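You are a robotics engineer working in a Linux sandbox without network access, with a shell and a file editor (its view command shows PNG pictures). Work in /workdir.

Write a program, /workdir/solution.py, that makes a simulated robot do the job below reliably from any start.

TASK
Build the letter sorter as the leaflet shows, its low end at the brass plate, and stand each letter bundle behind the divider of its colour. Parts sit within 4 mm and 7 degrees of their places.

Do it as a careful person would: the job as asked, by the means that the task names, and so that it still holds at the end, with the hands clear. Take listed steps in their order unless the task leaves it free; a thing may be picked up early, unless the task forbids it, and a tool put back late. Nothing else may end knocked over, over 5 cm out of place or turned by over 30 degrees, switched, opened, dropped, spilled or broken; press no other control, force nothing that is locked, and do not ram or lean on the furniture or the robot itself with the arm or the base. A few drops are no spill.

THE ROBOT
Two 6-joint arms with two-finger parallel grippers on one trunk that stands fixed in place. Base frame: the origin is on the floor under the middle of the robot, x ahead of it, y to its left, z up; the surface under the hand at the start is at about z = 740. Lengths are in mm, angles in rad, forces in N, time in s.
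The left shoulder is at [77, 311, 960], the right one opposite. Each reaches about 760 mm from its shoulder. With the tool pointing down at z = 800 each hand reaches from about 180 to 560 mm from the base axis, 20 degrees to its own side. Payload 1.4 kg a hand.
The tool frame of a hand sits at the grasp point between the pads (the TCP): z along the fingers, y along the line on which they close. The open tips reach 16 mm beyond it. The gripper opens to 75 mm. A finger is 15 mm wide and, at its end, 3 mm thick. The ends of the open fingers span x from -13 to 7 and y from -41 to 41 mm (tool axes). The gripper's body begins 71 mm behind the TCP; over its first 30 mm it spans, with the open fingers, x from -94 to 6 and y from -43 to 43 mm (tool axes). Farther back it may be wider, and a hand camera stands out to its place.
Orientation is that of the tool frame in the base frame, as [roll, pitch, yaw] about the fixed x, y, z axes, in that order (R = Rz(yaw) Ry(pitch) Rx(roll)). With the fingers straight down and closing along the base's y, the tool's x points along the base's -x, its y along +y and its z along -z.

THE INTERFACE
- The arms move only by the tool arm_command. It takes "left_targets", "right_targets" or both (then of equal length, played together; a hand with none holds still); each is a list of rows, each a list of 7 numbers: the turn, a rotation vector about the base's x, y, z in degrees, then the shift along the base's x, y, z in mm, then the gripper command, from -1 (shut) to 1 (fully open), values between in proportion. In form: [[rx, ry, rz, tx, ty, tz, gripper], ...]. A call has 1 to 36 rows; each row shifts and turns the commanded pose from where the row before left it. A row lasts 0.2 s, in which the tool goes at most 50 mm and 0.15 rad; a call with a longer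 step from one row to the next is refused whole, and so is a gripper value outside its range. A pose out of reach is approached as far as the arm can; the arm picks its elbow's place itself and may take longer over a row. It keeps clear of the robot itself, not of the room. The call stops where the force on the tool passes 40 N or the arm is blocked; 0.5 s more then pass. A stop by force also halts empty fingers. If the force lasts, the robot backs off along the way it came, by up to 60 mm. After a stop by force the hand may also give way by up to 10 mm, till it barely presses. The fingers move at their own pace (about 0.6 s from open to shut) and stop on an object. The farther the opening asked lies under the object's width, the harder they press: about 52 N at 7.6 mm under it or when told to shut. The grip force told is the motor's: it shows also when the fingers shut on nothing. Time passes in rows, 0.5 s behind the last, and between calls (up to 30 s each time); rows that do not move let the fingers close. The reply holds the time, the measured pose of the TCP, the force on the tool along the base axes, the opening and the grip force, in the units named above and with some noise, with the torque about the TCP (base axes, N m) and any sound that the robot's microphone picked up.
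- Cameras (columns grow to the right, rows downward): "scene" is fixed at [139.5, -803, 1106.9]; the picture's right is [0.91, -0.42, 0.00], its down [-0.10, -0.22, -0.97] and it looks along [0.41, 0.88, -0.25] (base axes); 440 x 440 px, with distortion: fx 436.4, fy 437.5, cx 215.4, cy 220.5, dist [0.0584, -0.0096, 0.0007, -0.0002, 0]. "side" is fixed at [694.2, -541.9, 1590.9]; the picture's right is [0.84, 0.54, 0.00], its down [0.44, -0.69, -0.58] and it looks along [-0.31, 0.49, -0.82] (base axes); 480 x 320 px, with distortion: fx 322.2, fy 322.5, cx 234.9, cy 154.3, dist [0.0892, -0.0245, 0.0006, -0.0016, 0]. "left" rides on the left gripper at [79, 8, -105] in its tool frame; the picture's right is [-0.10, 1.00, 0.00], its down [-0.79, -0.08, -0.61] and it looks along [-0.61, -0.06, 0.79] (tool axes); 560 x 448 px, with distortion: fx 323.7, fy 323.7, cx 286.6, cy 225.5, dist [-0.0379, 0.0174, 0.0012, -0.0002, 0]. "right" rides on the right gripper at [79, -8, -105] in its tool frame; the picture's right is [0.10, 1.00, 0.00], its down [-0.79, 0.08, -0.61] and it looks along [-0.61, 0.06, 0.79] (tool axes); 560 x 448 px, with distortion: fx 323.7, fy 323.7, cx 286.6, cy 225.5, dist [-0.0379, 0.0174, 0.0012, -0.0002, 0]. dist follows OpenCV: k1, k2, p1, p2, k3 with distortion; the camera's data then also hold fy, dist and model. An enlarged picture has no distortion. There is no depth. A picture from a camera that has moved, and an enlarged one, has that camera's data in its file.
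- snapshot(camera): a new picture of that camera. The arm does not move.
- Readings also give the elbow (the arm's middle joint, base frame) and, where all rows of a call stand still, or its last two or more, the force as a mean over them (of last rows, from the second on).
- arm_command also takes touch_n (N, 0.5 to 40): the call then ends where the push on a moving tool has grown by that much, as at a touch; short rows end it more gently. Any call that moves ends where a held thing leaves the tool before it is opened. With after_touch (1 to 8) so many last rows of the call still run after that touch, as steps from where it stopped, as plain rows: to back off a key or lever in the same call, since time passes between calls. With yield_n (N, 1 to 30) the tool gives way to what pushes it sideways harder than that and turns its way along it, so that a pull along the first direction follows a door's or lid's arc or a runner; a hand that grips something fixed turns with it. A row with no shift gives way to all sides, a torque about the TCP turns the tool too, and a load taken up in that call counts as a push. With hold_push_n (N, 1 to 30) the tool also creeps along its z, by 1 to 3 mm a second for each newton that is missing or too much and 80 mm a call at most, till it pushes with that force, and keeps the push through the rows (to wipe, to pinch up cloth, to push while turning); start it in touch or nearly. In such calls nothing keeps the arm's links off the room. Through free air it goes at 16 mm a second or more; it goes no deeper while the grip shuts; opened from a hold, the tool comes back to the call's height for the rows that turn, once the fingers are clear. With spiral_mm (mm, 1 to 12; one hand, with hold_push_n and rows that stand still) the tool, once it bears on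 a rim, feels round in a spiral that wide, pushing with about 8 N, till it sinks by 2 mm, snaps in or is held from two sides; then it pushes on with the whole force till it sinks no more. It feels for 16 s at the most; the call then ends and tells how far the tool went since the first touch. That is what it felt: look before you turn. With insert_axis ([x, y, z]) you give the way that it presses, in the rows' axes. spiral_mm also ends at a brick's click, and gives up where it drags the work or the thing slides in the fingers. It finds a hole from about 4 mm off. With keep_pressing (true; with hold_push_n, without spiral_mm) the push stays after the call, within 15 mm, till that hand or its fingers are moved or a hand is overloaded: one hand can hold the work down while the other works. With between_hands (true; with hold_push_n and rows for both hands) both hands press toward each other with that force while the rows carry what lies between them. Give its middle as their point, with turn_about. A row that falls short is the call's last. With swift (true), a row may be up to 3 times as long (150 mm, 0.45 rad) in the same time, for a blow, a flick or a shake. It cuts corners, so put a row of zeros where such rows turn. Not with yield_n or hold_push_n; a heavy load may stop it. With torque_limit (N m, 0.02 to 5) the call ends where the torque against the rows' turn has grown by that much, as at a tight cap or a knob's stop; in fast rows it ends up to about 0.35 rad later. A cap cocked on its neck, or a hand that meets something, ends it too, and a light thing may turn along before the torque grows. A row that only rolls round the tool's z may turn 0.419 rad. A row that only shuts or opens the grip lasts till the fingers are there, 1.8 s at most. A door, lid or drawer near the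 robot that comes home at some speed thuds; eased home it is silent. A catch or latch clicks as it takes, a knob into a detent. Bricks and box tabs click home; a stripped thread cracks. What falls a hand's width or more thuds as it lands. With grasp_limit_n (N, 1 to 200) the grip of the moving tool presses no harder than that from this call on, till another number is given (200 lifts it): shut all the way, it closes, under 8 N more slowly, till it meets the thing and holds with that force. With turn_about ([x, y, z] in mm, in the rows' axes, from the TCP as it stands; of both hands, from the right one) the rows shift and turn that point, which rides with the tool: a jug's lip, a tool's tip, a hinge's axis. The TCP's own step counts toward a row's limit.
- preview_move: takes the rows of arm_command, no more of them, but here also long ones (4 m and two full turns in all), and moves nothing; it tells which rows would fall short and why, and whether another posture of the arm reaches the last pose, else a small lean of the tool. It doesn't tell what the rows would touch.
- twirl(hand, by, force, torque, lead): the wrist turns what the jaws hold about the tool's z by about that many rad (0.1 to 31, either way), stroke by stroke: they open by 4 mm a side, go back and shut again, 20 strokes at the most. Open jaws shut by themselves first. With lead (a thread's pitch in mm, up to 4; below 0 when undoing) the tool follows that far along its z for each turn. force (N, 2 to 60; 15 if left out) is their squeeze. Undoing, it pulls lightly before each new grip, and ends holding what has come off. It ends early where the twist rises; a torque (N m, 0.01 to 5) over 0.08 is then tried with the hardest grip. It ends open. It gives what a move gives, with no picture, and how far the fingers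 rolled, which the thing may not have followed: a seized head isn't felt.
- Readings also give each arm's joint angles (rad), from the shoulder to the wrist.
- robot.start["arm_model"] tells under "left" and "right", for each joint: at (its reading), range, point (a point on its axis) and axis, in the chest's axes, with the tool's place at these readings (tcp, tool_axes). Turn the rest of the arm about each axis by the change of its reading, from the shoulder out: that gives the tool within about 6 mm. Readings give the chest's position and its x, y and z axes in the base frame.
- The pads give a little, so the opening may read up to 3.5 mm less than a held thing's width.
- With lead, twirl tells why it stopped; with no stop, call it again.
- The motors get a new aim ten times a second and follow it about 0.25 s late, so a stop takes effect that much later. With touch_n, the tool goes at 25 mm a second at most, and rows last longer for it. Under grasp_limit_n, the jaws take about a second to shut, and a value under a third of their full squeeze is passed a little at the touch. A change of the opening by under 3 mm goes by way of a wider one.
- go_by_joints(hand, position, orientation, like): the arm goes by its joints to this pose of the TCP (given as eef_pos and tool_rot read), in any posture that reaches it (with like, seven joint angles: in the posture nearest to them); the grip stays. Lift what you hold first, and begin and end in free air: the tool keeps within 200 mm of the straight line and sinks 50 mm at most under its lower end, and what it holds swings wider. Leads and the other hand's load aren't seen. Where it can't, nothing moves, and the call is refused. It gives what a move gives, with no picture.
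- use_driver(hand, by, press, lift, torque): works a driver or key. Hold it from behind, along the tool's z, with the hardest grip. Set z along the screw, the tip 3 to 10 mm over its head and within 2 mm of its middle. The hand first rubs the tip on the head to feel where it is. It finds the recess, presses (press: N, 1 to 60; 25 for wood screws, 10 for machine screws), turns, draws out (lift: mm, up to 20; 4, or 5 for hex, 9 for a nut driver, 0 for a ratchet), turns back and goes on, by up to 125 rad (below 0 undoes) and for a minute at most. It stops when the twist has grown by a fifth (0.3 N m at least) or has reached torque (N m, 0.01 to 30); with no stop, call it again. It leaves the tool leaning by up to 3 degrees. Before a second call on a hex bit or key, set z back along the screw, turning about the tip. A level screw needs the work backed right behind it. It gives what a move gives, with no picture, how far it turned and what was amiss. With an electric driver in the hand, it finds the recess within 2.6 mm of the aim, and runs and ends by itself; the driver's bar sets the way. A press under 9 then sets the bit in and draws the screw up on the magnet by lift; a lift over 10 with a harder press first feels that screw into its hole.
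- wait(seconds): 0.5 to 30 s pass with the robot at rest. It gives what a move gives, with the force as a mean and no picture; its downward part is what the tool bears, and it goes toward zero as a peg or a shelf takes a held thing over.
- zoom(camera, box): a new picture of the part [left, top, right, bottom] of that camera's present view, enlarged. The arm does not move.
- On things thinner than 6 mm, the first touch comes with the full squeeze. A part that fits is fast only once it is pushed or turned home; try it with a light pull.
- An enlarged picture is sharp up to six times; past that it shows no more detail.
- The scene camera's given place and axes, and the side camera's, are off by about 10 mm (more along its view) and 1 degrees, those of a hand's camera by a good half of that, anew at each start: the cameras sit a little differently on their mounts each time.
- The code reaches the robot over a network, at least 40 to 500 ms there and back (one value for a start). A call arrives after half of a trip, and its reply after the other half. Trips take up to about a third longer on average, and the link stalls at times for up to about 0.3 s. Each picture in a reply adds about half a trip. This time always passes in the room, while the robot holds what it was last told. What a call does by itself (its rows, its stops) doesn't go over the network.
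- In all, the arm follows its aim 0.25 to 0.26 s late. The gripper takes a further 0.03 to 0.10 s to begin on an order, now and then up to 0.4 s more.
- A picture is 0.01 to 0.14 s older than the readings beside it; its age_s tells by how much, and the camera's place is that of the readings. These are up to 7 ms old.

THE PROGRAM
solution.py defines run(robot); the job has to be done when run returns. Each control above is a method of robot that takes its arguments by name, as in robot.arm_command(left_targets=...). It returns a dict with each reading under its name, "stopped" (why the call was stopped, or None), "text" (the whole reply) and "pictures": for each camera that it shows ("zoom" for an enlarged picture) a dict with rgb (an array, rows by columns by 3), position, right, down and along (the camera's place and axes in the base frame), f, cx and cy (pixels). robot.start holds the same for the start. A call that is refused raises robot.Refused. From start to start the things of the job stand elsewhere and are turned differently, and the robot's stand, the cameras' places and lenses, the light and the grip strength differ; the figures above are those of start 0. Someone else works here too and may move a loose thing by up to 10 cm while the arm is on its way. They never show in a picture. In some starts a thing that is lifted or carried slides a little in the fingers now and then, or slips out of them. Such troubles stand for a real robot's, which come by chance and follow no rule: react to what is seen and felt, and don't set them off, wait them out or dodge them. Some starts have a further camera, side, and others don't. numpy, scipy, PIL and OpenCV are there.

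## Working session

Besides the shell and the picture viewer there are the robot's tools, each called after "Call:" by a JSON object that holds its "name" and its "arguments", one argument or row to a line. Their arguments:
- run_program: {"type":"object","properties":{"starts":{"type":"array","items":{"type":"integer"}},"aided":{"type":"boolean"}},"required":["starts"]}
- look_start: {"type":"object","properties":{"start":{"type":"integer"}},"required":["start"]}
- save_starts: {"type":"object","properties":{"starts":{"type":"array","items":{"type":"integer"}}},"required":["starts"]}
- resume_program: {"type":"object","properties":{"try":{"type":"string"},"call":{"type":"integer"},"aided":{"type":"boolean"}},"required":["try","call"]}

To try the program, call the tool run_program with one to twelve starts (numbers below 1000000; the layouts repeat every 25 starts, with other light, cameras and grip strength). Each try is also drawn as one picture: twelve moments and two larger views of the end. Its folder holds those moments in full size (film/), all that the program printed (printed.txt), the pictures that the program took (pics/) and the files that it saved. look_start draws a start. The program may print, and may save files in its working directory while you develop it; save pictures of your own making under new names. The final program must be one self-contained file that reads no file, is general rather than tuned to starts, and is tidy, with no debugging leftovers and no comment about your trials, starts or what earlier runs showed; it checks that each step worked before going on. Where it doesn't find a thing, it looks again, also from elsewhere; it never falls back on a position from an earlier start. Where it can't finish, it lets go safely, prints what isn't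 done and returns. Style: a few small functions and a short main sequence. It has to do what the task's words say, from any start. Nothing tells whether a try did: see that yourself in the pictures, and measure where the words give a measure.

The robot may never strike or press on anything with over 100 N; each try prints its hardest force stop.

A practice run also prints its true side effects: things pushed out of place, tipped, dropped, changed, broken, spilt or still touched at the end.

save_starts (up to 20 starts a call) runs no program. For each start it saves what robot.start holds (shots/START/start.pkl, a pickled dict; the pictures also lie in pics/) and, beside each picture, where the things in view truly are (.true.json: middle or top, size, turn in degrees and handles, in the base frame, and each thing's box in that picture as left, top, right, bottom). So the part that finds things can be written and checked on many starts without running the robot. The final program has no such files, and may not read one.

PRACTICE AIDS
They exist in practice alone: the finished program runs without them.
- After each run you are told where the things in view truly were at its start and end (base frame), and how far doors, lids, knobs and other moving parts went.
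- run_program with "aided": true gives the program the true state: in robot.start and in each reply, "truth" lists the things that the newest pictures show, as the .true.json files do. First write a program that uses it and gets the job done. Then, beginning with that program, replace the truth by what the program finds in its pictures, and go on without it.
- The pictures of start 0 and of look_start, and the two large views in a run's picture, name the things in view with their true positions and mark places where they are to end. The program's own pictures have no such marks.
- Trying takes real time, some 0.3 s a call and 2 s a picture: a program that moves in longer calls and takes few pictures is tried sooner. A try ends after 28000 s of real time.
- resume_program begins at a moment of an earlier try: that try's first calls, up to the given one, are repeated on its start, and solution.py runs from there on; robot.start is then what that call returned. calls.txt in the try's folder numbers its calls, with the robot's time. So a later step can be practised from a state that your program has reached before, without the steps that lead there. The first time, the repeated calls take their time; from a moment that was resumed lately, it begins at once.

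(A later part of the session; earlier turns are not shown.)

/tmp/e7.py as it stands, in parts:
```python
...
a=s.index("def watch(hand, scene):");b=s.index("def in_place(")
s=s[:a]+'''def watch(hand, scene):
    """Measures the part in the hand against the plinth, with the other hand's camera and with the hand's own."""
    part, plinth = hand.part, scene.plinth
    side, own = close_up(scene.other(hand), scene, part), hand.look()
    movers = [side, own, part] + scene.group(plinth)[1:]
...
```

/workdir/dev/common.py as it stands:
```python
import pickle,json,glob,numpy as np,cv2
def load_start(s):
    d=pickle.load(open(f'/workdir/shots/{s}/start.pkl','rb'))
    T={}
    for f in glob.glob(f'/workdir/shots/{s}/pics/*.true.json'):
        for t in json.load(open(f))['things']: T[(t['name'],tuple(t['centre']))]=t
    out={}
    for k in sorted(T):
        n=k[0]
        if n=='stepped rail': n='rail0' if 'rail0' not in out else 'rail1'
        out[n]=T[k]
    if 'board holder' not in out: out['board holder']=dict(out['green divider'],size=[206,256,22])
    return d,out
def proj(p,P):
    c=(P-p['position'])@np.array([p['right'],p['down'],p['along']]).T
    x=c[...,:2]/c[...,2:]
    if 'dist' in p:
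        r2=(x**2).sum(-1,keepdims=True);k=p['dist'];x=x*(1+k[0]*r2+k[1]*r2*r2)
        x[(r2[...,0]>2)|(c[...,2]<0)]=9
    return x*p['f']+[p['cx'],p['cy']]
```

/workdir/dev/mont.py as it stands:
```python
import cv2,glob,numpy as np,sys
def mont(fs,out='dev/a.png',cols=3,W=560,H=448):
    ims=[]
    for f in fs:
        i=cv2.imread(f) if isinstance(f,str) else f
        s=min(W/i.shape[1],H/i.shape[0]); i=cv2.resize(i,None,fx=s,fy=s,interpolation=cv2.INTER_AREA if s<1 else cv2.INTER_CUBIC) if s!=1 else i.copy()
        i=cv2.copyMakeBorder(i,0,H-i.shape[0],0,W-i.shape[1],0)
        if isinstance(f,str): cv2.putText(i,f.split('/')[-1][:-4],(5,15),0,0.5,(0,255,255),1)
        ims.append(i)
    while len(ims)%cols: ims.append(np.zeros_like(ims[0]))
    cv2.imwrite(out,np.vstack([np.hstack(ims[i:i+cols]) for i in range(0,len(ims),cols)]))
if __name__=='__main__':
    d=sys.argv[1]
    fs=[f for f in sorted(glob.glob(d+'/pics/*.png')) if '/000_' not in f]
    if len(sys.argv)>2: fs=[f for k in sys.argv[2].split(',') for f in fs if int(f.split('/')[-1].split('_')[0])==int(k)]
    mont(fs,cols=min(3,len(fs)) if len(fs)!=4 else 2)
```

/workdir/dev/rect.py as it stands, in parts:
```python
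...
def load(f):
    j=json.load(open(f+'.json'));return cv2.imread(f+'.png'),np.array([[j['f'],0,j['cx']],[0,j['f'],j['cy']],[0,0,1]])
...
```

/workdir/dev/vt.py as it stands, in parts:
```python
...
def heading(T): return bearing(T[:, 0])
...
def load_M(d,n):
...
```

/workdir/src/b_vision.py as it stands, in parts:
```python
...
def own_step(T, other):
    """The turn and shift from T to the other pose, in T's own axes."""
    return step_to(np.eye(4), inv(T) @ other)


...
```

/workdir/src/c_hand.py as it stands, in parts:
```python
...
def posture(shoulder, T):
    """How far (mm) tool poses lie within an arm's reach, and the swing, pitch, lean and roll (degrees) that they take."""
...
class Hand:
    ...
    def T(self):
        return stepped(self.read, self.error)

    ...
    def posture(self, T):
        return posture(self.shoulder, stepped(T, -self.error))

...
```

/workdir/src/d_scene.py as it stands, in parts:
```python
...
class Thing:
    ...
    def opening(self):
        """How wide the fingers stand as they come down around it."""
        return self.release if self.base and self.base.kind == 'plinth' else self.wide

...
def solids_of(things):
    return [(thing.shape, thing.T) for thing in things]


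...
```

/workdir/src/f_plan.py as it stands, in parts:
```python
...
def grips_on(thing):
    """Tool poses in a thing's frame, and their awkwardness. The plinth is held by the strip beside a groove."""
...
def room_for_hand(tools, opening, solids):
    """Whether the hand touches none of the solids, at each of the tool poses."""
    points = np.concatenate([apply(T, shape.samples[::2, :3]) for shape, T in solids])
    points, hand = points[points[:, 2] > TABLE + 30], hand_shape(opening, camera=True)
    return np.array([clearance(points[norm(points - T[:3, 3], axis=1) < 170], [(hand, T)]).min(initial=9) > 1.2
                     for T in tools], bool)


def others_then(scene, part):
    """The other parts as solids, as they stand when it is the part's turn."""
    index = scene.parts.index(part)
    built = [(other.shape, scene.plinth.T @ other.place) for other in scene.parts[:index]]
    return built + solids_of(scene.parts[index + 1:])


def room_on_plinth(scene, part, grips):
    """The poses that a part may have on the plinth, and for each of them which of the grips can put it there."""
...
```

```bash
cd /workdir; cat dev/vt.py; cat dev/t20.py; ls runs/029_start103 | tail -30; cat runs/029_start103/printed.txt | head -20
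```

```text
import sys,time,os; sys.path.insert(0,'/workdir/dev')
from common import load_start,json,glob,pickle
from mont import mont
for f in sorted(glob.glob('/workdir/src/[a-z]_*.py')): exec(compile(open(f).read() if 'a_geom' in f else open(f).read(),f,'exec'))
np.set_printoptions(precision=2,suppress=True,linewidth=160,legacy='1.25')
def heading(T): return bearing(T[:, 0])
def load_pic(f):
    p=json.load(open(f.replace('.png','.json')));p['rgb']=cv2.imread(f)[...,::-1]
    return p
def true_poses(s):
    d,T=load_start(s%25)
    return [on_table(*T[n]['centre'][:2],T[n]['yaw']) for n in ('board holder','letter holder','sorter plinth')]
def overlay(view,things,solids,k=2):
    im=cv2.resize(np.clip(view.rgb[...,::-1],0,255).astype(np.uint8),None,fx=k,fy=k,interpolation=cv2.INTER_CUBIC)
    for t in things:
        s=visible_edges(view,t.shape,t.T,[(o.shape,o.T) for o in solids])
        if not len(s): continue
        off,st,g,w=edge_candidates(view,s,4)
        ok=((abs(off)<1.3)&(st>.15)).any(1)
        for u,o in zip((view.project(s[:,:3])+.5)*k-.5,ok): cv2.circle(im,tuple(np.round(u*4).astype(int)),4,(0,255,0) if o else (255,0,255),-1,8,2)
    return im
class Still:
    def __init__(s,st,f=None): s.start,_=load_start(st%25);s.f=f
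    def zoom(s,camera,box): return dict(pictures=dict(zoom=load_pic(s.f)))
def rundir(d):
    return d if os.path.isdir(d) else sorted(glob.glob('/workdir/runs/*_start%s'%d))[-1]
def pic_of(d,n):
    z=[int(l.split()[0]) for l in open(d+'/calls.txt') if 'zoom' in l]
    return sorted(glob.glob(d+'/pics/*_zoom.png'),key=lambda f:int(f.split('/')[-1].split('_')[0]))[z.index(n)]
def load_state(d,n,tag=None):
    d=rundir(str(d));f=sorted(glob.glob(d+'/st_%03d_%s.pkl'%(n,tag or '*')))[0];S=pickle.load(open(f,'rb'))
    sc=Scene(Still(int(d.split('start')[-1])));by={t.name:t for t in sc.things}
    for t in sc.things: t.T,t.base,t.seat=S['T'][t.name],by.get(S['base'][t.name]),S['seat'][t.name]
    for h in sc.hands:
        H=S['hands'][h.name];h.read,h.mount,h.balance,h.width,h.hold,h.part=H['read'],H['mount'],H['balance'],H['width'],H['hold'],by.get(H['part'])
        h.error=step_to(h.read,H['T']);h.shape=hand_shape(h.width)
    views=[]
    Ts=S['views'] if 'views' in S else [S['view']]
    for k,T in zip(range(n-len(Ts)+1,n+1),Ts):
        p=load_pic(pic_of(d,k));h=min(sc.hands,key=lambda h:norm((h.T@h.mount)[:3,3]-T[:3,3]))
        v=View(p,T,h.balance,[(h.shape,inv(h.mount))]);v.hand=h;v.pic=p;views.append(v)
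    return sc,views,S,by
def residuals(view,thing,solids,radius=5):
    "per model edge: middle, direction, n, median px offset, px per mm along the local axes"
    s=visible_edges(view,thing.shape,thing.T,[(o.shape,o.T) for o in solids])
    if not len(s): return []
    off,st,g,w=edge_candidates(view,s,radius);loc=apply(inv(thing.T),s[:,:3]);d=s[:,3:6]@thing.T[:3,:3];g=g@thing.T[:3,:3]
    foot=loc-(loc*d).sum(1,keepdims=True)*d;key=np.round(np.c_[foot,d*10],1)+0.;out=[]
    for k in np.unique(key,axis=0):
        m=(key==k).all(1)&(st[:,0]>.1)
        if m.sum()>2: out.append((k[:3],k[3:]/10,m.sum(),np.median(off[m,0]),np.median(st[m,0]),g[m].mean(0)))
    return out
def load_M(d,n):
    S=pickle.load(open(d+'/st_%03d_M.pkl'%n,'rb'))
    sc=Scene(Still(int(d.split('start')[-1])));by={t.name:t for t in sc.things}
    for t in sc.things: t.T,t.base,t.seat=S['T'][t.name],by.get(S['base'][t.name]),S['seat'][t.name]
    for t in sc.parts: t.place=S['place'][t.name]
    for h in sc.hands:
        H=S['hands'][h.name];h.read,h.mount=H['read'],H['mount'];h.error=step_to(h.read,H['T'])
    sc.front=S['front'];views=[]
    for rgb,f,c,T,r in pickle.load(open(d+'/views_%03d.pkl'%n,'rb')):
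        v=View(dict(rgb=rgb,f=f,cx=c[0],cy=c[1]),T);v.rgb=rgb.astype(np.float32);sh=Shape();sh.boxes=r[0];v.riders=[(sh,r[1])];views.append(v)
    return sc,views,S,by[S['part']]
from vt import *
for d,name in (('024_start13','second rail'),('024_start17','second rail'),('024_start19','second rail'),('024_start15','second rail')):
    d='/workdir/runs/'+d
    ns=[int(f.split('_')[-2]) for f in sorted(glob.glob(d+'/st_*_M.pkl')) if pickle.load(open(f,'rb'))['part']==name][:1]
    for n in ns:
        S=pickle.load(open(d+'/st_%03d_M.pkl'%n,'rb'));S2=dict(S)
        sc=Scene(Still(int(d.split('start')[-1])));by={t.name:t for t in sc.things}
        for t in sc.things: t.T,t.base,t.seat=S['T'][t.name],by.get(S['base'][t.name]),S['seat'][t.name]
        sc.front=S['front'];views=[]
        for rgb,f,c,T,r in pickle.load(open(d+'/views_%03d.pkl'%n,'rb')):
            v=View(dict(rgb=rgb,f=f,cx=c[0],cy=c[1]),T);v.rgb=rgb.astype(np.float32);sh=Shape();sh.boxes=r[0];v.riders=[(sh,r[1])];views.append(v)
        part=by[name];t=time.time()
        try: make_out(views,sc,part)
        except Trouble as e: print(e)
        print(d[-11:],n,part.base and part.base.name,apply(part.T,part.middle),part.T[:3,2],[(x['centre'],x['tilt']) for x in S['truth'] if x['name']=='stepped rail'],time.time()-t)
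        if not part.base:
            r=best_fetch(sc,part);print('  fetch',r[0],r[2][:3,3],r[2][:3,2],r[3][1,2])
st_063_s.pkl
st_064_w.pkl
st_066_s.pkl
st_067_w.pkl
st_069_s.pkl
st_070_w.pkl
st_072_s.pkl
st_073_w.pkl
st_076_s.pkl
st_079_s.pkl
st_081_s.pkl
st_083_s.pkl
st_087_s.pkl
st_089_s.pkl
st_090_w.pkl
st_092_s.pkl
st_093_w.pkl
st_095_s.pkl
st_096_w.pkl
st_098_s.pkl
st_099_w.pkl
st_102_s.pkl
st_105_s.pkl
st_107_s.pkl
st_111_s.pkl
st_116_x.pkl
st_117_s.pkl
st_121_M.pkl
st_121_m.pkl
views_121.pkl
PRACTICE DROP 113 black divider row 5 of 33
Trouble: dropped.
Trouble: there is no room to grip the red divider.
Trouble: there is no room to grip the red divider.
Trouble: there is no room to grip the red divider.
Trouble: there is no room to grip the red divider.
Trouble: there is no room to grip the red divider.
Trouble: there is no room to grip the red divider.
Trouble: there is no room to grip the red divider.
Trouble: there is no room to grip the red divider.
Trouble: there is no room to grip the red divider.
Trouble: there is no room to grip the red divider.
Trouble: there is no room to grip the red divider.
Giving up: there is no room to grip the red divider.
Not in place: black divider, blue divider, red divider, green divider, yellow divider, red bundle, blue bundle, green bundle, yellow bundle.
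calls 123 t 297.7 cpu 127
```

```bash
cd /workdir/dev; cat > t30.py <<'E'
from vt import *
d='/workdir/runs/029_start103'
sc,views,S,part=load_M(d,121)
S2=pickle.load(open(d+'/st_121_m.pkl','rb'))
by={t.name:t for t in sc.things}
for t in sc.things: t.T,t.base,t.seat=S2['T'][t.name],by.get(S2['base'][t.name]),S2['seat'][t.name]
for p in sc.parts:
    print(p.name,p.base and p.base.name, own_step((p.base or sc.holders[0]).T@p.seat,p.T))
for b in sc.bases: print(b.name,b.T[:3,3],heading(b.T))
for p in sc.parts[2:]:
    grips,cost=grips_on(p)
    free=room_for_hand(p.T@grips,p.opening(),others_then(sc,p)+solids_of([p]))
    pl,fits=room_on_plinth(sc,p,grips)
    print(p.name,free.sum(),fits.sum(1),(fits&free).sum())
print([(t['name'],t['centre'],t['yaw']) for t in S['truth']])
E
python3 t30.py; sed -n '/^10[0-9]/,/^121/p' ../runs/029_start103/log.txt | cut -c1-200 | head -60
```

```text
first rail plinth [-0.1  -0.05 -0.15  0.08  0.54  0.06]
second rail plinth [ 0.2  -0.03 -0.1  -0.83  0.38  0.06]
black divider board holder [-4.14  0.22  0.21 -0.19  0.17  0.14]
blue divider board holder [ 3.51  0.08 -0.07  0.03 -0.47 -0.06]
red divider board holder [ 5.03  0.02 -0.    0.94 -0.76 -0.23]
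green divider board holder [-0.29  0.08 -0.1   0.84  0.27  0.07]
yellow divider board holder [ 2.35  0.03 -0.07 -4.28 -0.06  0.01]
red bundle letter holder [ 0.01 -0.03 -0.09  1.16 -0.03 -0.01]
blue bundle letter holder [-0.12  0.06 -0.    0.55  0.25 -0.01]
green bundle letter holder [-0.02  0.02  0.02  0.59  0.28  0.03]
yellow bundle letter holder [ 0.17  0.1   0.12  0.8   0.85 -0.01]
board holder [469.59 276.72 740.  ] -67.45801377697838
letter holder [ 506.67 -257.49  740.  ] -82.28453413512618
plinth [380.61 -16.71 740.  ] -177.60270491229946
black divider 28 [140 140] 56
blue divider 25 [79 79] 50
red divider 0 [79 79] 0
green divider 100 [133 133] 194
yellow divider 86 [79 79] 131
red bundle 90 [34 34] 68
blue bundle 78 [32 32] 58
green bundle 87 [34 34] 68
yellow bundle 84 [10 10] 20
[('sorter plinth', [377.0, -5.0, 752.0], -177.0), ('stepped rail', [327.0, -7.0, 799.0], -87.0), ('stepped rail', [427.0, -3.0, 799.0], -87.0), ('green divider', [470.0, 289.0, 794.0], -67.0), ('yellow divider', [363.0, 249.0, 794.0], -67.0), ('red divider', [501.0, 301.0, 794.0], -67.0), ('blue divider', [398.0, 259.0, 794.0], -67.0), ('black divider', [438.0, 276.0, 794.0], -67.0), ('green letter bundle', [536.0, -259.0, 793.0], -83.0), ('yellow letter bundle', [421.0, -274.0, 793.0], -83.0), ('red letter bundle', [594.0, -251.0, 793.0], -83.0), ('blue letter bundle', [479.0, -266.0, 793.0], -83.0), ('board holder', [469.0, 289.0, 751.0], -67.0), ('letter holder', [507.0, -262.0, 753.0], -83.0)]
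100  216     grip l 18.0 -> 18.4
101  218     follow l 4 -> [329.2 4.8 856.5] lag [-0.3 0.3 0.1 1.1 -0.2 2.2] F [0 1 -1]
102  218   sight r plinth 0.94 (9 9 9) e [0.3 3.1 -0.8 1.5 -6.1 -3.5] err [4.1 -6.8] -0.3
102  218  build black divider
103  224   follow l 18 -> [405.2 331.3 896.2] lag [-0.4 0.4 -0.2 2.6 -0.7 1.6] F [-1 0 0]
104  227   follow r 8 -> [272.3 -310.2 1011] lag [0.2 0 -0.4 0.6 0.2 0.1] F [0 1 -1]
104  227   take left black divider x -66 lean 20
105  227    sight l board 0.84 (8 8 6 9 8 7) e [0.1 -0.8 1 1.5 -9 1.4] err [3.8 -10.6] -0.4
106  230    follow l 3 -> [409.5 321.2 869.9] lag [0.1 -0.3 0 -0.9 0.1 -1.7] F [0 0 1]
107  230    sight l board 0.84 (8 8 6 9 9 6) e [0.1 -0.7 1 1.4 -9 1.8] err [3.1 -11.2] -0.4
108  233    follow l 4 -> [408.5 320.4 807.8] lag [0.1 -0.4 0 -1 0.9 -1.3] F [0 0 0]
109  235    grip l 0 -> 3.1
109  235   take width 3.1 off [-0.1 -0.1 0.2 -0.9 -0.8 0.6]
110  237   follow l 2 -> [408.8 321.1 830.6] lag [0 -0.6 0 -1.3 0.2 0.9] F [0 0 -1]
111  237   sight r plinth 0.88 (9 8 8) e [1.3 3 -0.8 1.5 -6 -0.9] err [3.6 -11.7] -0.6
111  237   put black divider
113  241    grip l 0 -> 0.0
113  241    PRACTICE DROP black divider
113  241    !! follow dropped
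113  241    !! put dropped
113  241   !! build dropped
113  241  recover
113  241  build black divider
113  241   retrieve
113  241    locate
114  245     follow r 18 -> [347.8 -329 1060.9] lag [-0.1 0.1 0.1 1.8 -2 -1.4] F [0 0 -1]
115  251     follow l 21 -> [437.6 258.7 930.6] lag [0.5 0.6 0.1 -1.7 -0.6 0.1] F [1 0 1]
116  251     lost 0.00 err [3.6 -11.7] -0.6
116  251     !! sight the plinth is not where it was
117  251     sight l board 0.84 (7 6 9 9 8) e [0.2 -1.1 1 2.1 -8.7 -0.6] err [0.6 -12.3] -0.5
118  256     follow l 18 -> [369.2 326.8 965.5] lag [-0.4 0.1 -0.5 -0.4 1.8 0.5] F [0 1 2]
120  262     follow l 25 -> [308.5 139.7 987.5] lag [-0.1 0.2 0.5 1.3 -0.7 0.4] F [0 0 1]
121  262     make_out 3
```

```bash
cd /workdir/runs; for s in 107 109 110 118 119 121 124; do echo == $s; grep -e 'PRACTICE DROP' -e 'Giving' 029_start$s/printed.txt; grep -e 'make_out.*mid' -e table_front -e '!! build' 029_start$s/log.txt | cut -c1-170 | uniq -f3 | head -12; done; ls 029_start107 | grep -v -e '^ov_' -e '^st_' -e '^views'
```

```text
== 107
PRACTICE DROP 139 blue divider row 20 of 22
PRACTICE DROP 357 green bundle row 19 of 26
Giving up: the green bundle cannot be found.
 13   33  table_front 290.27303693682546
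 57  150   !! build the first rail has not gone in
139  308   !! build dropped
147  332     make_out None mid [377.7 -11 826.2] y [-3.2 0.4 9.5] z [-9.4 1.2 -3.2] true [378.0, -13.0, 826.0] tilt 109
357  812   !! build dropped
365  837   !! build the green bundle cannot be found
== 109
PRACTICE DROP 189 red divider row 13 of 22
PRACTICE DROP 322 blue bundle row 21 of 24
Giving up: the right arm has come to the end of its reach.
 13   32  table_front 241.12756634704152
189  400   !! build dropped
197  422     make_out None mid [428.4 115.4 803.2] y [-8 3.9 -4.5] z [-4 2 8.9] true [423.0, 120.0, 804.0] tilt 27
212  488   !! build the left arm has come to the end of its reach
322  718   !! build dropped
330  742     make_out None mid [423.4 -125.1 880.4] y [9.8 -1.8 0] z [1.1 5.9 8] true [426.0, -91.0, 880.0] tilt 37
344  798   !! build the grip on the blue bundle has failed
352  820     make_out None mid [422.3 -122.9 880.4] y [-9.8 1.9 -0.1] z [1.1 5.9 8] true [426.0, -90.0, 880.0] tilt 37
366  878   !! build the grip on the blue bundle has failed
374  900     make_out None mid [422.8 -122.3 880.2] y [9.8 -1.8 0] z [1 5.8 8.1] true [426.0, -90.0, 880.0] tilt 36
406 1003   !! build the right arm has come to the end of its reach
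== 110
PRACTICE DROP 185 green divider row 10 of 24
PRACTICE DROP 337 blue bundle row 17 of 24
Giving up: the blue bundle lies where it cannot be gripped.
 13   30  table_front 238.61585123079874
185  409   !! build dropped
193  431     make_out None mid [392.9 348.1 764.1] y [0 0 10] z [-9.7 2.2 0] true [388.0, 346.0, 764.0] tilt 90
337  766   !! build dropped
345  790     make_out None mid [461.6 -163.5 776.5] y [0.1 0.2 10] z [8.9 -4.6 -0] true [457.0, -169.0, 776.0] tilt 90
345  790   !! build the blue bundle lies where it cannot be gripped
353  836     make_out None mid [458.9 -159.2 776.1] y [-0.1 -0.3 -10] z [8.8 -4.7 0] true [457.0, -169.0, 776.0] tilt 90
353  836   !! build the blue bundle lies where it cannot be gripped
361  884     make_out None mid [458.6 -165.4 775.8] y [0.1 0.4 10] z [8.8 -4.7 0.1] true [457.0, -169.0, 776.0] tilt 90
361  884   !! build the blue bundle lies where it cannot be gripped
369  929     make_out None mid [460.5 -162 776.3] y [0.2 0.3 10] z [8.8 -4.7 0] true [457.0, -169.0, 776.0] tilt 90
369  929   !! build the blue bundle lies where it cannot be gripped
== 118
PRACTICE DROP 185 green divider row 20 of 34
Giving up: the right arm has come to the end of its reach.
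 13   30  table_front 239.8689402392838
185  401   !! build dropped
193  421     make_out None mid [381.4 150.6 765.3] y [0 0.1 10] z [-9.9 1.3 -0] true [378.0, 150.0, 765.0] tilt 90
240  537   !! build the right arm has come to the end of its reach
== 119
PRACTICE DROP 184 red divider row 15 of 24
Giving up: the right arm has come to the end of its reach.
 13   30  table_front 242.22564177662912
184  408   !! build dropped
192  432     make_out None mid [386.4 109.7 765.1] y [-0.1 -0.1 -10] z [-9.7 2.3 0] true [381.0, 109.0, 765.0] tilt 90
200  474   !! build the right arm has come to the end of its reach
208  496     make_out None mid [387.2 113.1 765.3] y [-0.1 -0.2 -10] z [-9.7 2.2 0.1] true [381.0, 109.0, 765.0] tilt 90
216  540   !! build the right arm has come to the end of its reach
224  563     make_out None mid [392.3 114.2 765.5] y [-0.1 -0.2 -10] z [-9.8 2.2 0.1] true [381.0, 109.0, 765.0] tilt 90
232  608   !! build the right arm has come to the end of its reach
240  632     make_out None mid [395 115 765.4] y [0.1 0.2 10] z [-9.8 2.2 0.1] true [381.0, 109.0, 765.0] tilt 90
248  680   !! build the right arm has come to the end of its reach
256  703     make_out None mid [394.3 116.7 765.2] y [0.1 0.1 10] z [-9.8 2.1 0.1] true [381.0, 109.0, 765.0] tilt 90
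264  754   !! build the right arm has come to the end of its reach
== 121
PRACTICE DROP 271 yellow divider row 15 of 25
Giving up: the yellow divider cannot be found.
 13   32  table_front 291.6778156536774
271  693   !! build dropped
279  721   !! build the yellow divider cannot be found
== 124
PRACTICE DROP 49 first rail row 4 of 21
PRACTICE DROP 202 red divider row 23 of 34
Giving up: the red divider lies where it cannot be gripped.
 13   26  table_front 290.0778722774486
 49  131   !! build dropped
 57  148     make_out None mid [548.5 191.5 801.9] y [9.5 -0.6 3.1] z [-3.1 0.2 9.5] true [545.0, 196.0, 804.0] tilt 18
202  447   !! build dropped
210  466     make_out None mid [552.9 -41.9 753.7] y [-1.7 0.1 -9.8] z [7.4 -6.5 -1.4] true [546.0, -36.0, 755.0] tilt 97
210  466   !! build the red divider lies where it cannot be gripped
218  506     make_out None mid [554.4 -42.4 754.5] y [-1.7 0 -9.8] z [7.7 -6.3 -1.4] true [546.0, -36.0, 755.0] tilt 97
218  506   !! build the red divider lies where it cannot be gripped
226  540     make_out None mid [550.5 -41.8 755] y [1.8 0 9.8] z [7.7 -6.3 -1.4] true [546.0, -36.0, 755.0] tilt 97
226  540   !! build the red divider lies where it cannot be gripped
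234  576     make_out None mid [548.8 -40.6 754.9] y [1.6 0 9.9] z [7.7 -6.2 -1.2] true [546.0, -36.0, 755.0] tilt 97
234  576   !! build the red divider lies where it cannot be gripped
calls.txt
film
film.png
log.txt
pics
printed.txt
solution.py
```

```bash
cd /workdir/runs; ls 029_start110/ov_345* 029_start124/ov_210* 029_start119/ov_192* 029_start107/film | head -40; cat ../dev/mont.py; cat ../dev/ov.py
```

```text
029_start110/ov_345_m0.jpg
029_start110/ov_345_m1.jpg
029_start110/ov_345_m2.jpg
029_start119/ov_192_m0.jpg
029_start119/ov_192_m1.jpg
029_start119/ov_192_m2.jpg
029_start124/ov_210_m0.jpg
029_start124/ov_210_m1.jpg
029_start124/ov_210_m2.jpg

029_start107/film:
00_0s.png
01_63s.png
02_89s.png
03_146s.png
04_200s.png
05_290s.png
06_386s.png
07_539s.png
08_672s.png
09_923s.png
10_1104s.png
11_1255s.png
import cv2,glob,numpy as np,sys
def mont(fs,out='dev/a.png',cols=3,W=560,H=448):
    ims=[]
    for f in fs:
        i=cv2.imread(f) if isinstance(f,str) else f
        s=min(W/i.shape[1],H/i.shape[0]); i=cv2.resize(i,None,fx=s,fy=s,interpolation=cv2.INTER_AREA if s<1 else cv2.INTER_CUBIC) if s!=1 else i.copy()
        i=cv2.copyMakeBorder(i,0,H-i.shape[0],0,W-i.shape[1],0)
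        if isinstance(f,str): cv2.putText(i,f.split('/')[-1][:-4],(5,15),0,0.5,(0,255,255),1)
        ims.append(i)
    while len(ims)%cols: ims.append(np.zeros_like(ims[0]))
    cv2.imwrite(out,np.vstack([np.hstack(ims[i:i+cols]) for i in range(0,len(ims),cols)]))
if __name__=='__main__':
    d=sys.argv[1]
    fs=[f for f in sorted(glob.glob(d+'/pics/*.png')) if '/000_' not in f]
    if len(sys.argv)>2: fs=[f for k in sys.argv[2].split(',') for f in fs if int(f.split('/')[-1].split('_')[0])==int(k)]
    mont(fs,cols=min(3,len(fs)) if len(fs)!=4 else 2)
import sys,glob,os; sys.path.insert(0,'/workdir/dev')
from vt import *
d=sys.argv[1]
if not os.path.isdir(d): d=sorted(glob.glob('/workdir/runs/*_start'+d))[-1]
fs=[]
for k in sys.argv[2].split(','):
    fs+=sorted(glob.glob(d+'/ov_%03d_*'%int(k))) if k.isdigit() else [pic_of(d,int(k[1:]))]
if os.path.exists('/workdir/dev/a.png'): os.remove('/workdir/dev/a.png')
n=len(fs);mont(fs,'/workdir/dev/a.png',cols=1 if n==1 else 2 if n<5 else 3,**(dict(W=840,H=672) if n<3 else dict(W=700,H=560) if n<5 else {}))
```

```bash
cd /workdir; python3 -c "
import sys; sys.path.insert(0,'dev')
from mont import mont
mont(['runs/029_start110/ov_345_m1.jpg','runs/029_start124/ov_210_m1.jpg','runs/029_start119/ov_192_m1.jpg','runs/029_start107/film/09_923s.png','runs/029_start121/film/09_'+__import__('glob').glob('runs/029_start121/film/09_*')[0].split('09_')[-1],'runs/029_start109/ov_330_m1.jpg'])"
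```

```text
(no output)
```

View /workdir/dev/a.png

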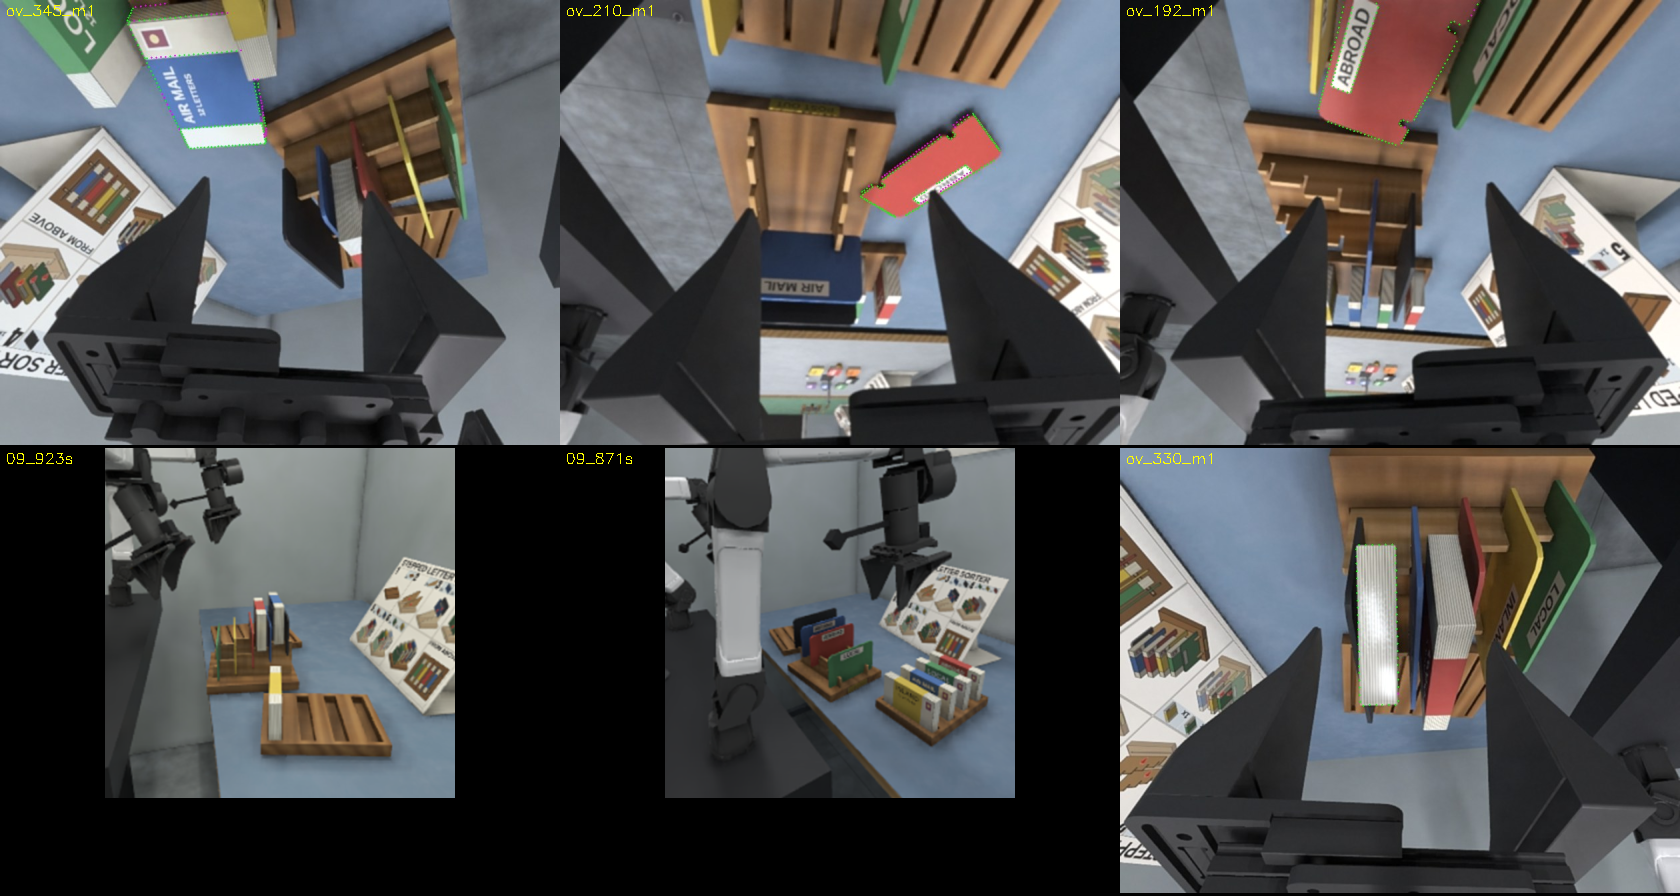

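```bash
cd /workdir/dev; cat > t31.py <<'E'
from vt import *
rows=[]
for f in glob.glob('/workdir/runs/02[678]_start*/st_*.pkl'):
    S=pickle.load(open(f,'rb'))
    for n,side in (('left',1),('right',-1)):
        T=S['hands'][n]['read'];sh=np.array([60,300*side,960])
        w=T[:3,3]+T[:3,:3]@(-44,0,-166.3);m,a=posture(sh,T)
        rows.append((w[0],w[1]*side,w[2],-a[0]*side,a[2],m))
R=np.array(rows);print(len(R));print(np.percentile(R,[0,.2,1,50,99,99.8,100],axis=0))
print(R[np.argsort(R[:,0])[:8]]);print(R[np.argsort(-R[:,3])[:8]])
for d,n in (('029_start118',324),('029_start119',325)):
    S=pickle.load(open(glob.glob('/workdir/runs/%s/st_%03d_*'%(d,n))[0],'rb'));T=S['hands']['right']['read']
    print(T[:3,3],T[:3,3]+T[:3,:3]@(-44,0,-166.3),posture(np.array([60,-300,960]),T))
E
python3 t31.py; grep -h "robot's body\|meet" ../runs/*/log.txt | cut -c1-260 | awk 'NR%4==0' | head -20
```

```text
10718
[[ 137.07 -168.77  943.04  -43.74  -51.95   -5.89]
 [ 148.8  -145.84  954.06  -38.48  -47.24   -0.47]
 [ 156.7  -115.52  962.24  -31.09  -46.34    0.86]
 [ 309.26  214.57 1145.97   22.02    1.08   26.93]
 [ 552.2   407.68 1234.43   60.9    47.89  137.48]
 [ 570.23  427.25 1240.02   70.81   50.35  149.38]
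 [ 588.55  452.3  1245.5    73.73   59.44  155.08]]
[[ 137.07  177.91 1188.84   57.74   11.9    15.99]
 [ 137.07  177.91 1188.84   57.74   11.9    15.99]
 [ 137.09  177.99 1188.72   57.71   11.89   15.96]
 [ 137.3   177.58 1188.86   57.73   11.9    16.48]
 [ 137.3   177.58 1188.86   57.73   11.9    16.48]
 [ 137.33  177.52 1188.74   57.73   11.9    16.58]
 [ 137.34  177.47 1189.01   57.74   11.92   16.55]
 [ 137.34  177.47 1189.01   57.74   11.92   16.55]]
[[ 185.45 -129.74 1082.88   73.73   18.34   46.59]
 [ 186.68 -133.39 1024.41   73.71   20.87   66.25]
 [ 187.89 -134.33 1090.43   73.59   20.46   40.15]
 [ 186.21 -127.62 1083.07   73.56   18.33   47.99]
 [ 187.83 -131.22 1024.95   73.49   20.76   67.54]
 [ 189.22 -134.31 1094.41   73.43   20.84   38.25]
 [ 188.9  -132.33 1090.51   73.4    20.33   41.34]
 [ 189.35 -132.57 1067.53   73.35   20.43   51.15]]
[275.84  45.93 872.72] [134.67  33.3  970.2 ] (112.38844884779024, array([ 77.37, -15.66, -38.05, 110.3 ]))
[283.56  43.83 981.32] [ 121.94   67.5  1035.28] (133.7794344593052, array([ 80.43, -38.92, -64.27,  44.92]))
246  442    TEXT right hand out of reach, approached as far as the arm can: row 22 (row 22: the arm would meet the other arm; short by 7.0 mm and 0.07 rad) [[0.86, 0.85, 0.0, 0.88, 1.45, 1.57, -0.82], [0.07, 0.32, 0.0, 1.52, 1.28, 1.67, 1.5]]
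201  445    TEXT left hand out of reach, approached as far as the arm can: row 3 (row 3: the arm would meet the other arm; short by 20.0 mm and 0.035 rad) [[1.12, 0.91, 0.0, 0.88, 1.43, 1.63, -0.53], [-0.04, -0.04, 0.0, 1.86, 1.42, 0.94, -1.76]]
213  487   TEXT right hand out of reach, approached as far as the arm can: row 3 (row 3: the arm would meet the other arm; short by 6.0 mm and 0.035 rad) [[1.13, 1.03, 0.0, 0.8, 1.45, 1.62, -0.52], [-0.04, -0.2, 0.0, 2.01, 1.33, 0.94, -1.58]]
172  357     meeting at [-44 0 60] z [5 0 -9] y [0 10 0] giver (136.3621375999317, array([-36.5, -52.2, 24.4, 76.3])) taker (130.4063259166105, array([62.7, -41.7, -52.6, 18.3]))
212  431     meeting at [-22 0 60] z [5 0 -9] y [0 10 0] giver (61.36913848853794, array([-45.4, -34.2, 28.1, 87.6])) taker (121.40010759984654, array([57.1, -41.1, -36.9, 16.8]))
357  809     meeting at [68 0 60] z [-6 0 -8] y [0 -10 -0] giver (118.011402637951, array([-34.6, -84.5, -51.2, -41.3])) taker (119.36793112038549, array([7.4, -45.2, 49.8, -100.8]))
166  573    meeting at [62 0 11.8] z [-9 0 3] y [0 -10 -0] giver [2 -4 -58 95] taker [54 -45 33 21]
204  676    meeting at [-73.5 0 24] z [3 0 -9] y [0 -10 0] giver [53 -63 14 16] taker [-21 -29 -64 106]
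161  388     meeting at [-44 0 60] z [3 0 -9] y [0 -10 0] giver [32 -30 26 -88] taker [-17 -48 -37 42]
402  988     meeting at [56 0 76] z [0 0 -10] y [0 -10 -0] giver [-21 -123 -70 78] taker [10 -51 72 -2]
451 1094     meeting at [56 0 76] z [0 0 -10] y [0 -10 -0] giver [-15 -104 -60 95] taker [32 -63 68 -51]
239  536    TEXT right hand out of reach, approached as far as the arm can: row 2 (row 2: the arm would meet the robot's body; short by 4.0 mm and 0.0 rad) [[-0.2, -0.5, 0.0, 2.06, 1.38, 0.97, -1.2], [1.34, 0.4, 0.0, 2.11, 0.35, 2.23, -1.94]]
296  687    TEXT right hand out of reach, approached as far as the arm can: row 2 (row 2: the arm would meet the robot's body; short by 4.0 mm and 0.0 rad) [[-0.1, -0.3, 0.0, 1.95, 1.32, 0.98, -1.25], [1.34, 0.42, 0.0, 2.1, 0.34, 2.23, -1.94]]
357  845    TEXT right hand out of reach, approached as far as the arm can: row 1 (row 1: the arm would meet the robot's body; short by 3.0 mm and 0.0 rad) [[-0.13, -0.2, 0.0, 2.01, 1.23, 0.9, -1.36], [1.35, 0.41, 0.0, 2.1, 0.36, 2.24, -1.93]]
230  605      TEXT right hand out of reach, approached as far as the arm can: row 13 (row 13: the arm would meet the robot's body; short by 9.0 mm and 0.0 rad) [[-0.1, -0.01, 0.0, 1.49, 1.41, 1.51, -0.03], [1.48, 0.56, 0.0, 2.04, 0.08, 2.74, -0.56]]
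294  896      TEXT right hand out of reach, approached as far as the arm can: row 12 (row 12: the arm would meet the robot's body; short by 4.0 mm and 0.0 rad) [[-0.08, -0.02, 0.0, 1.49, 1.42, 1.52, -0.0], [1.49, 0.55, 0.0, 2.07, 0.06, 2.74, -0.55]]
358 1190      TEXT right hand out of reach, approached as far as the arm can: row 12 (row 12: the arm would meet the robot's body; short by 5.0 mm and 0.0 rad) [[-0.06, -0.07, 0.0, 1.53, 1.42, 1.52, 0.01], [1.48, 0.56, 0.0, 2.08, 0.01, 2.75, -0.58]]
```

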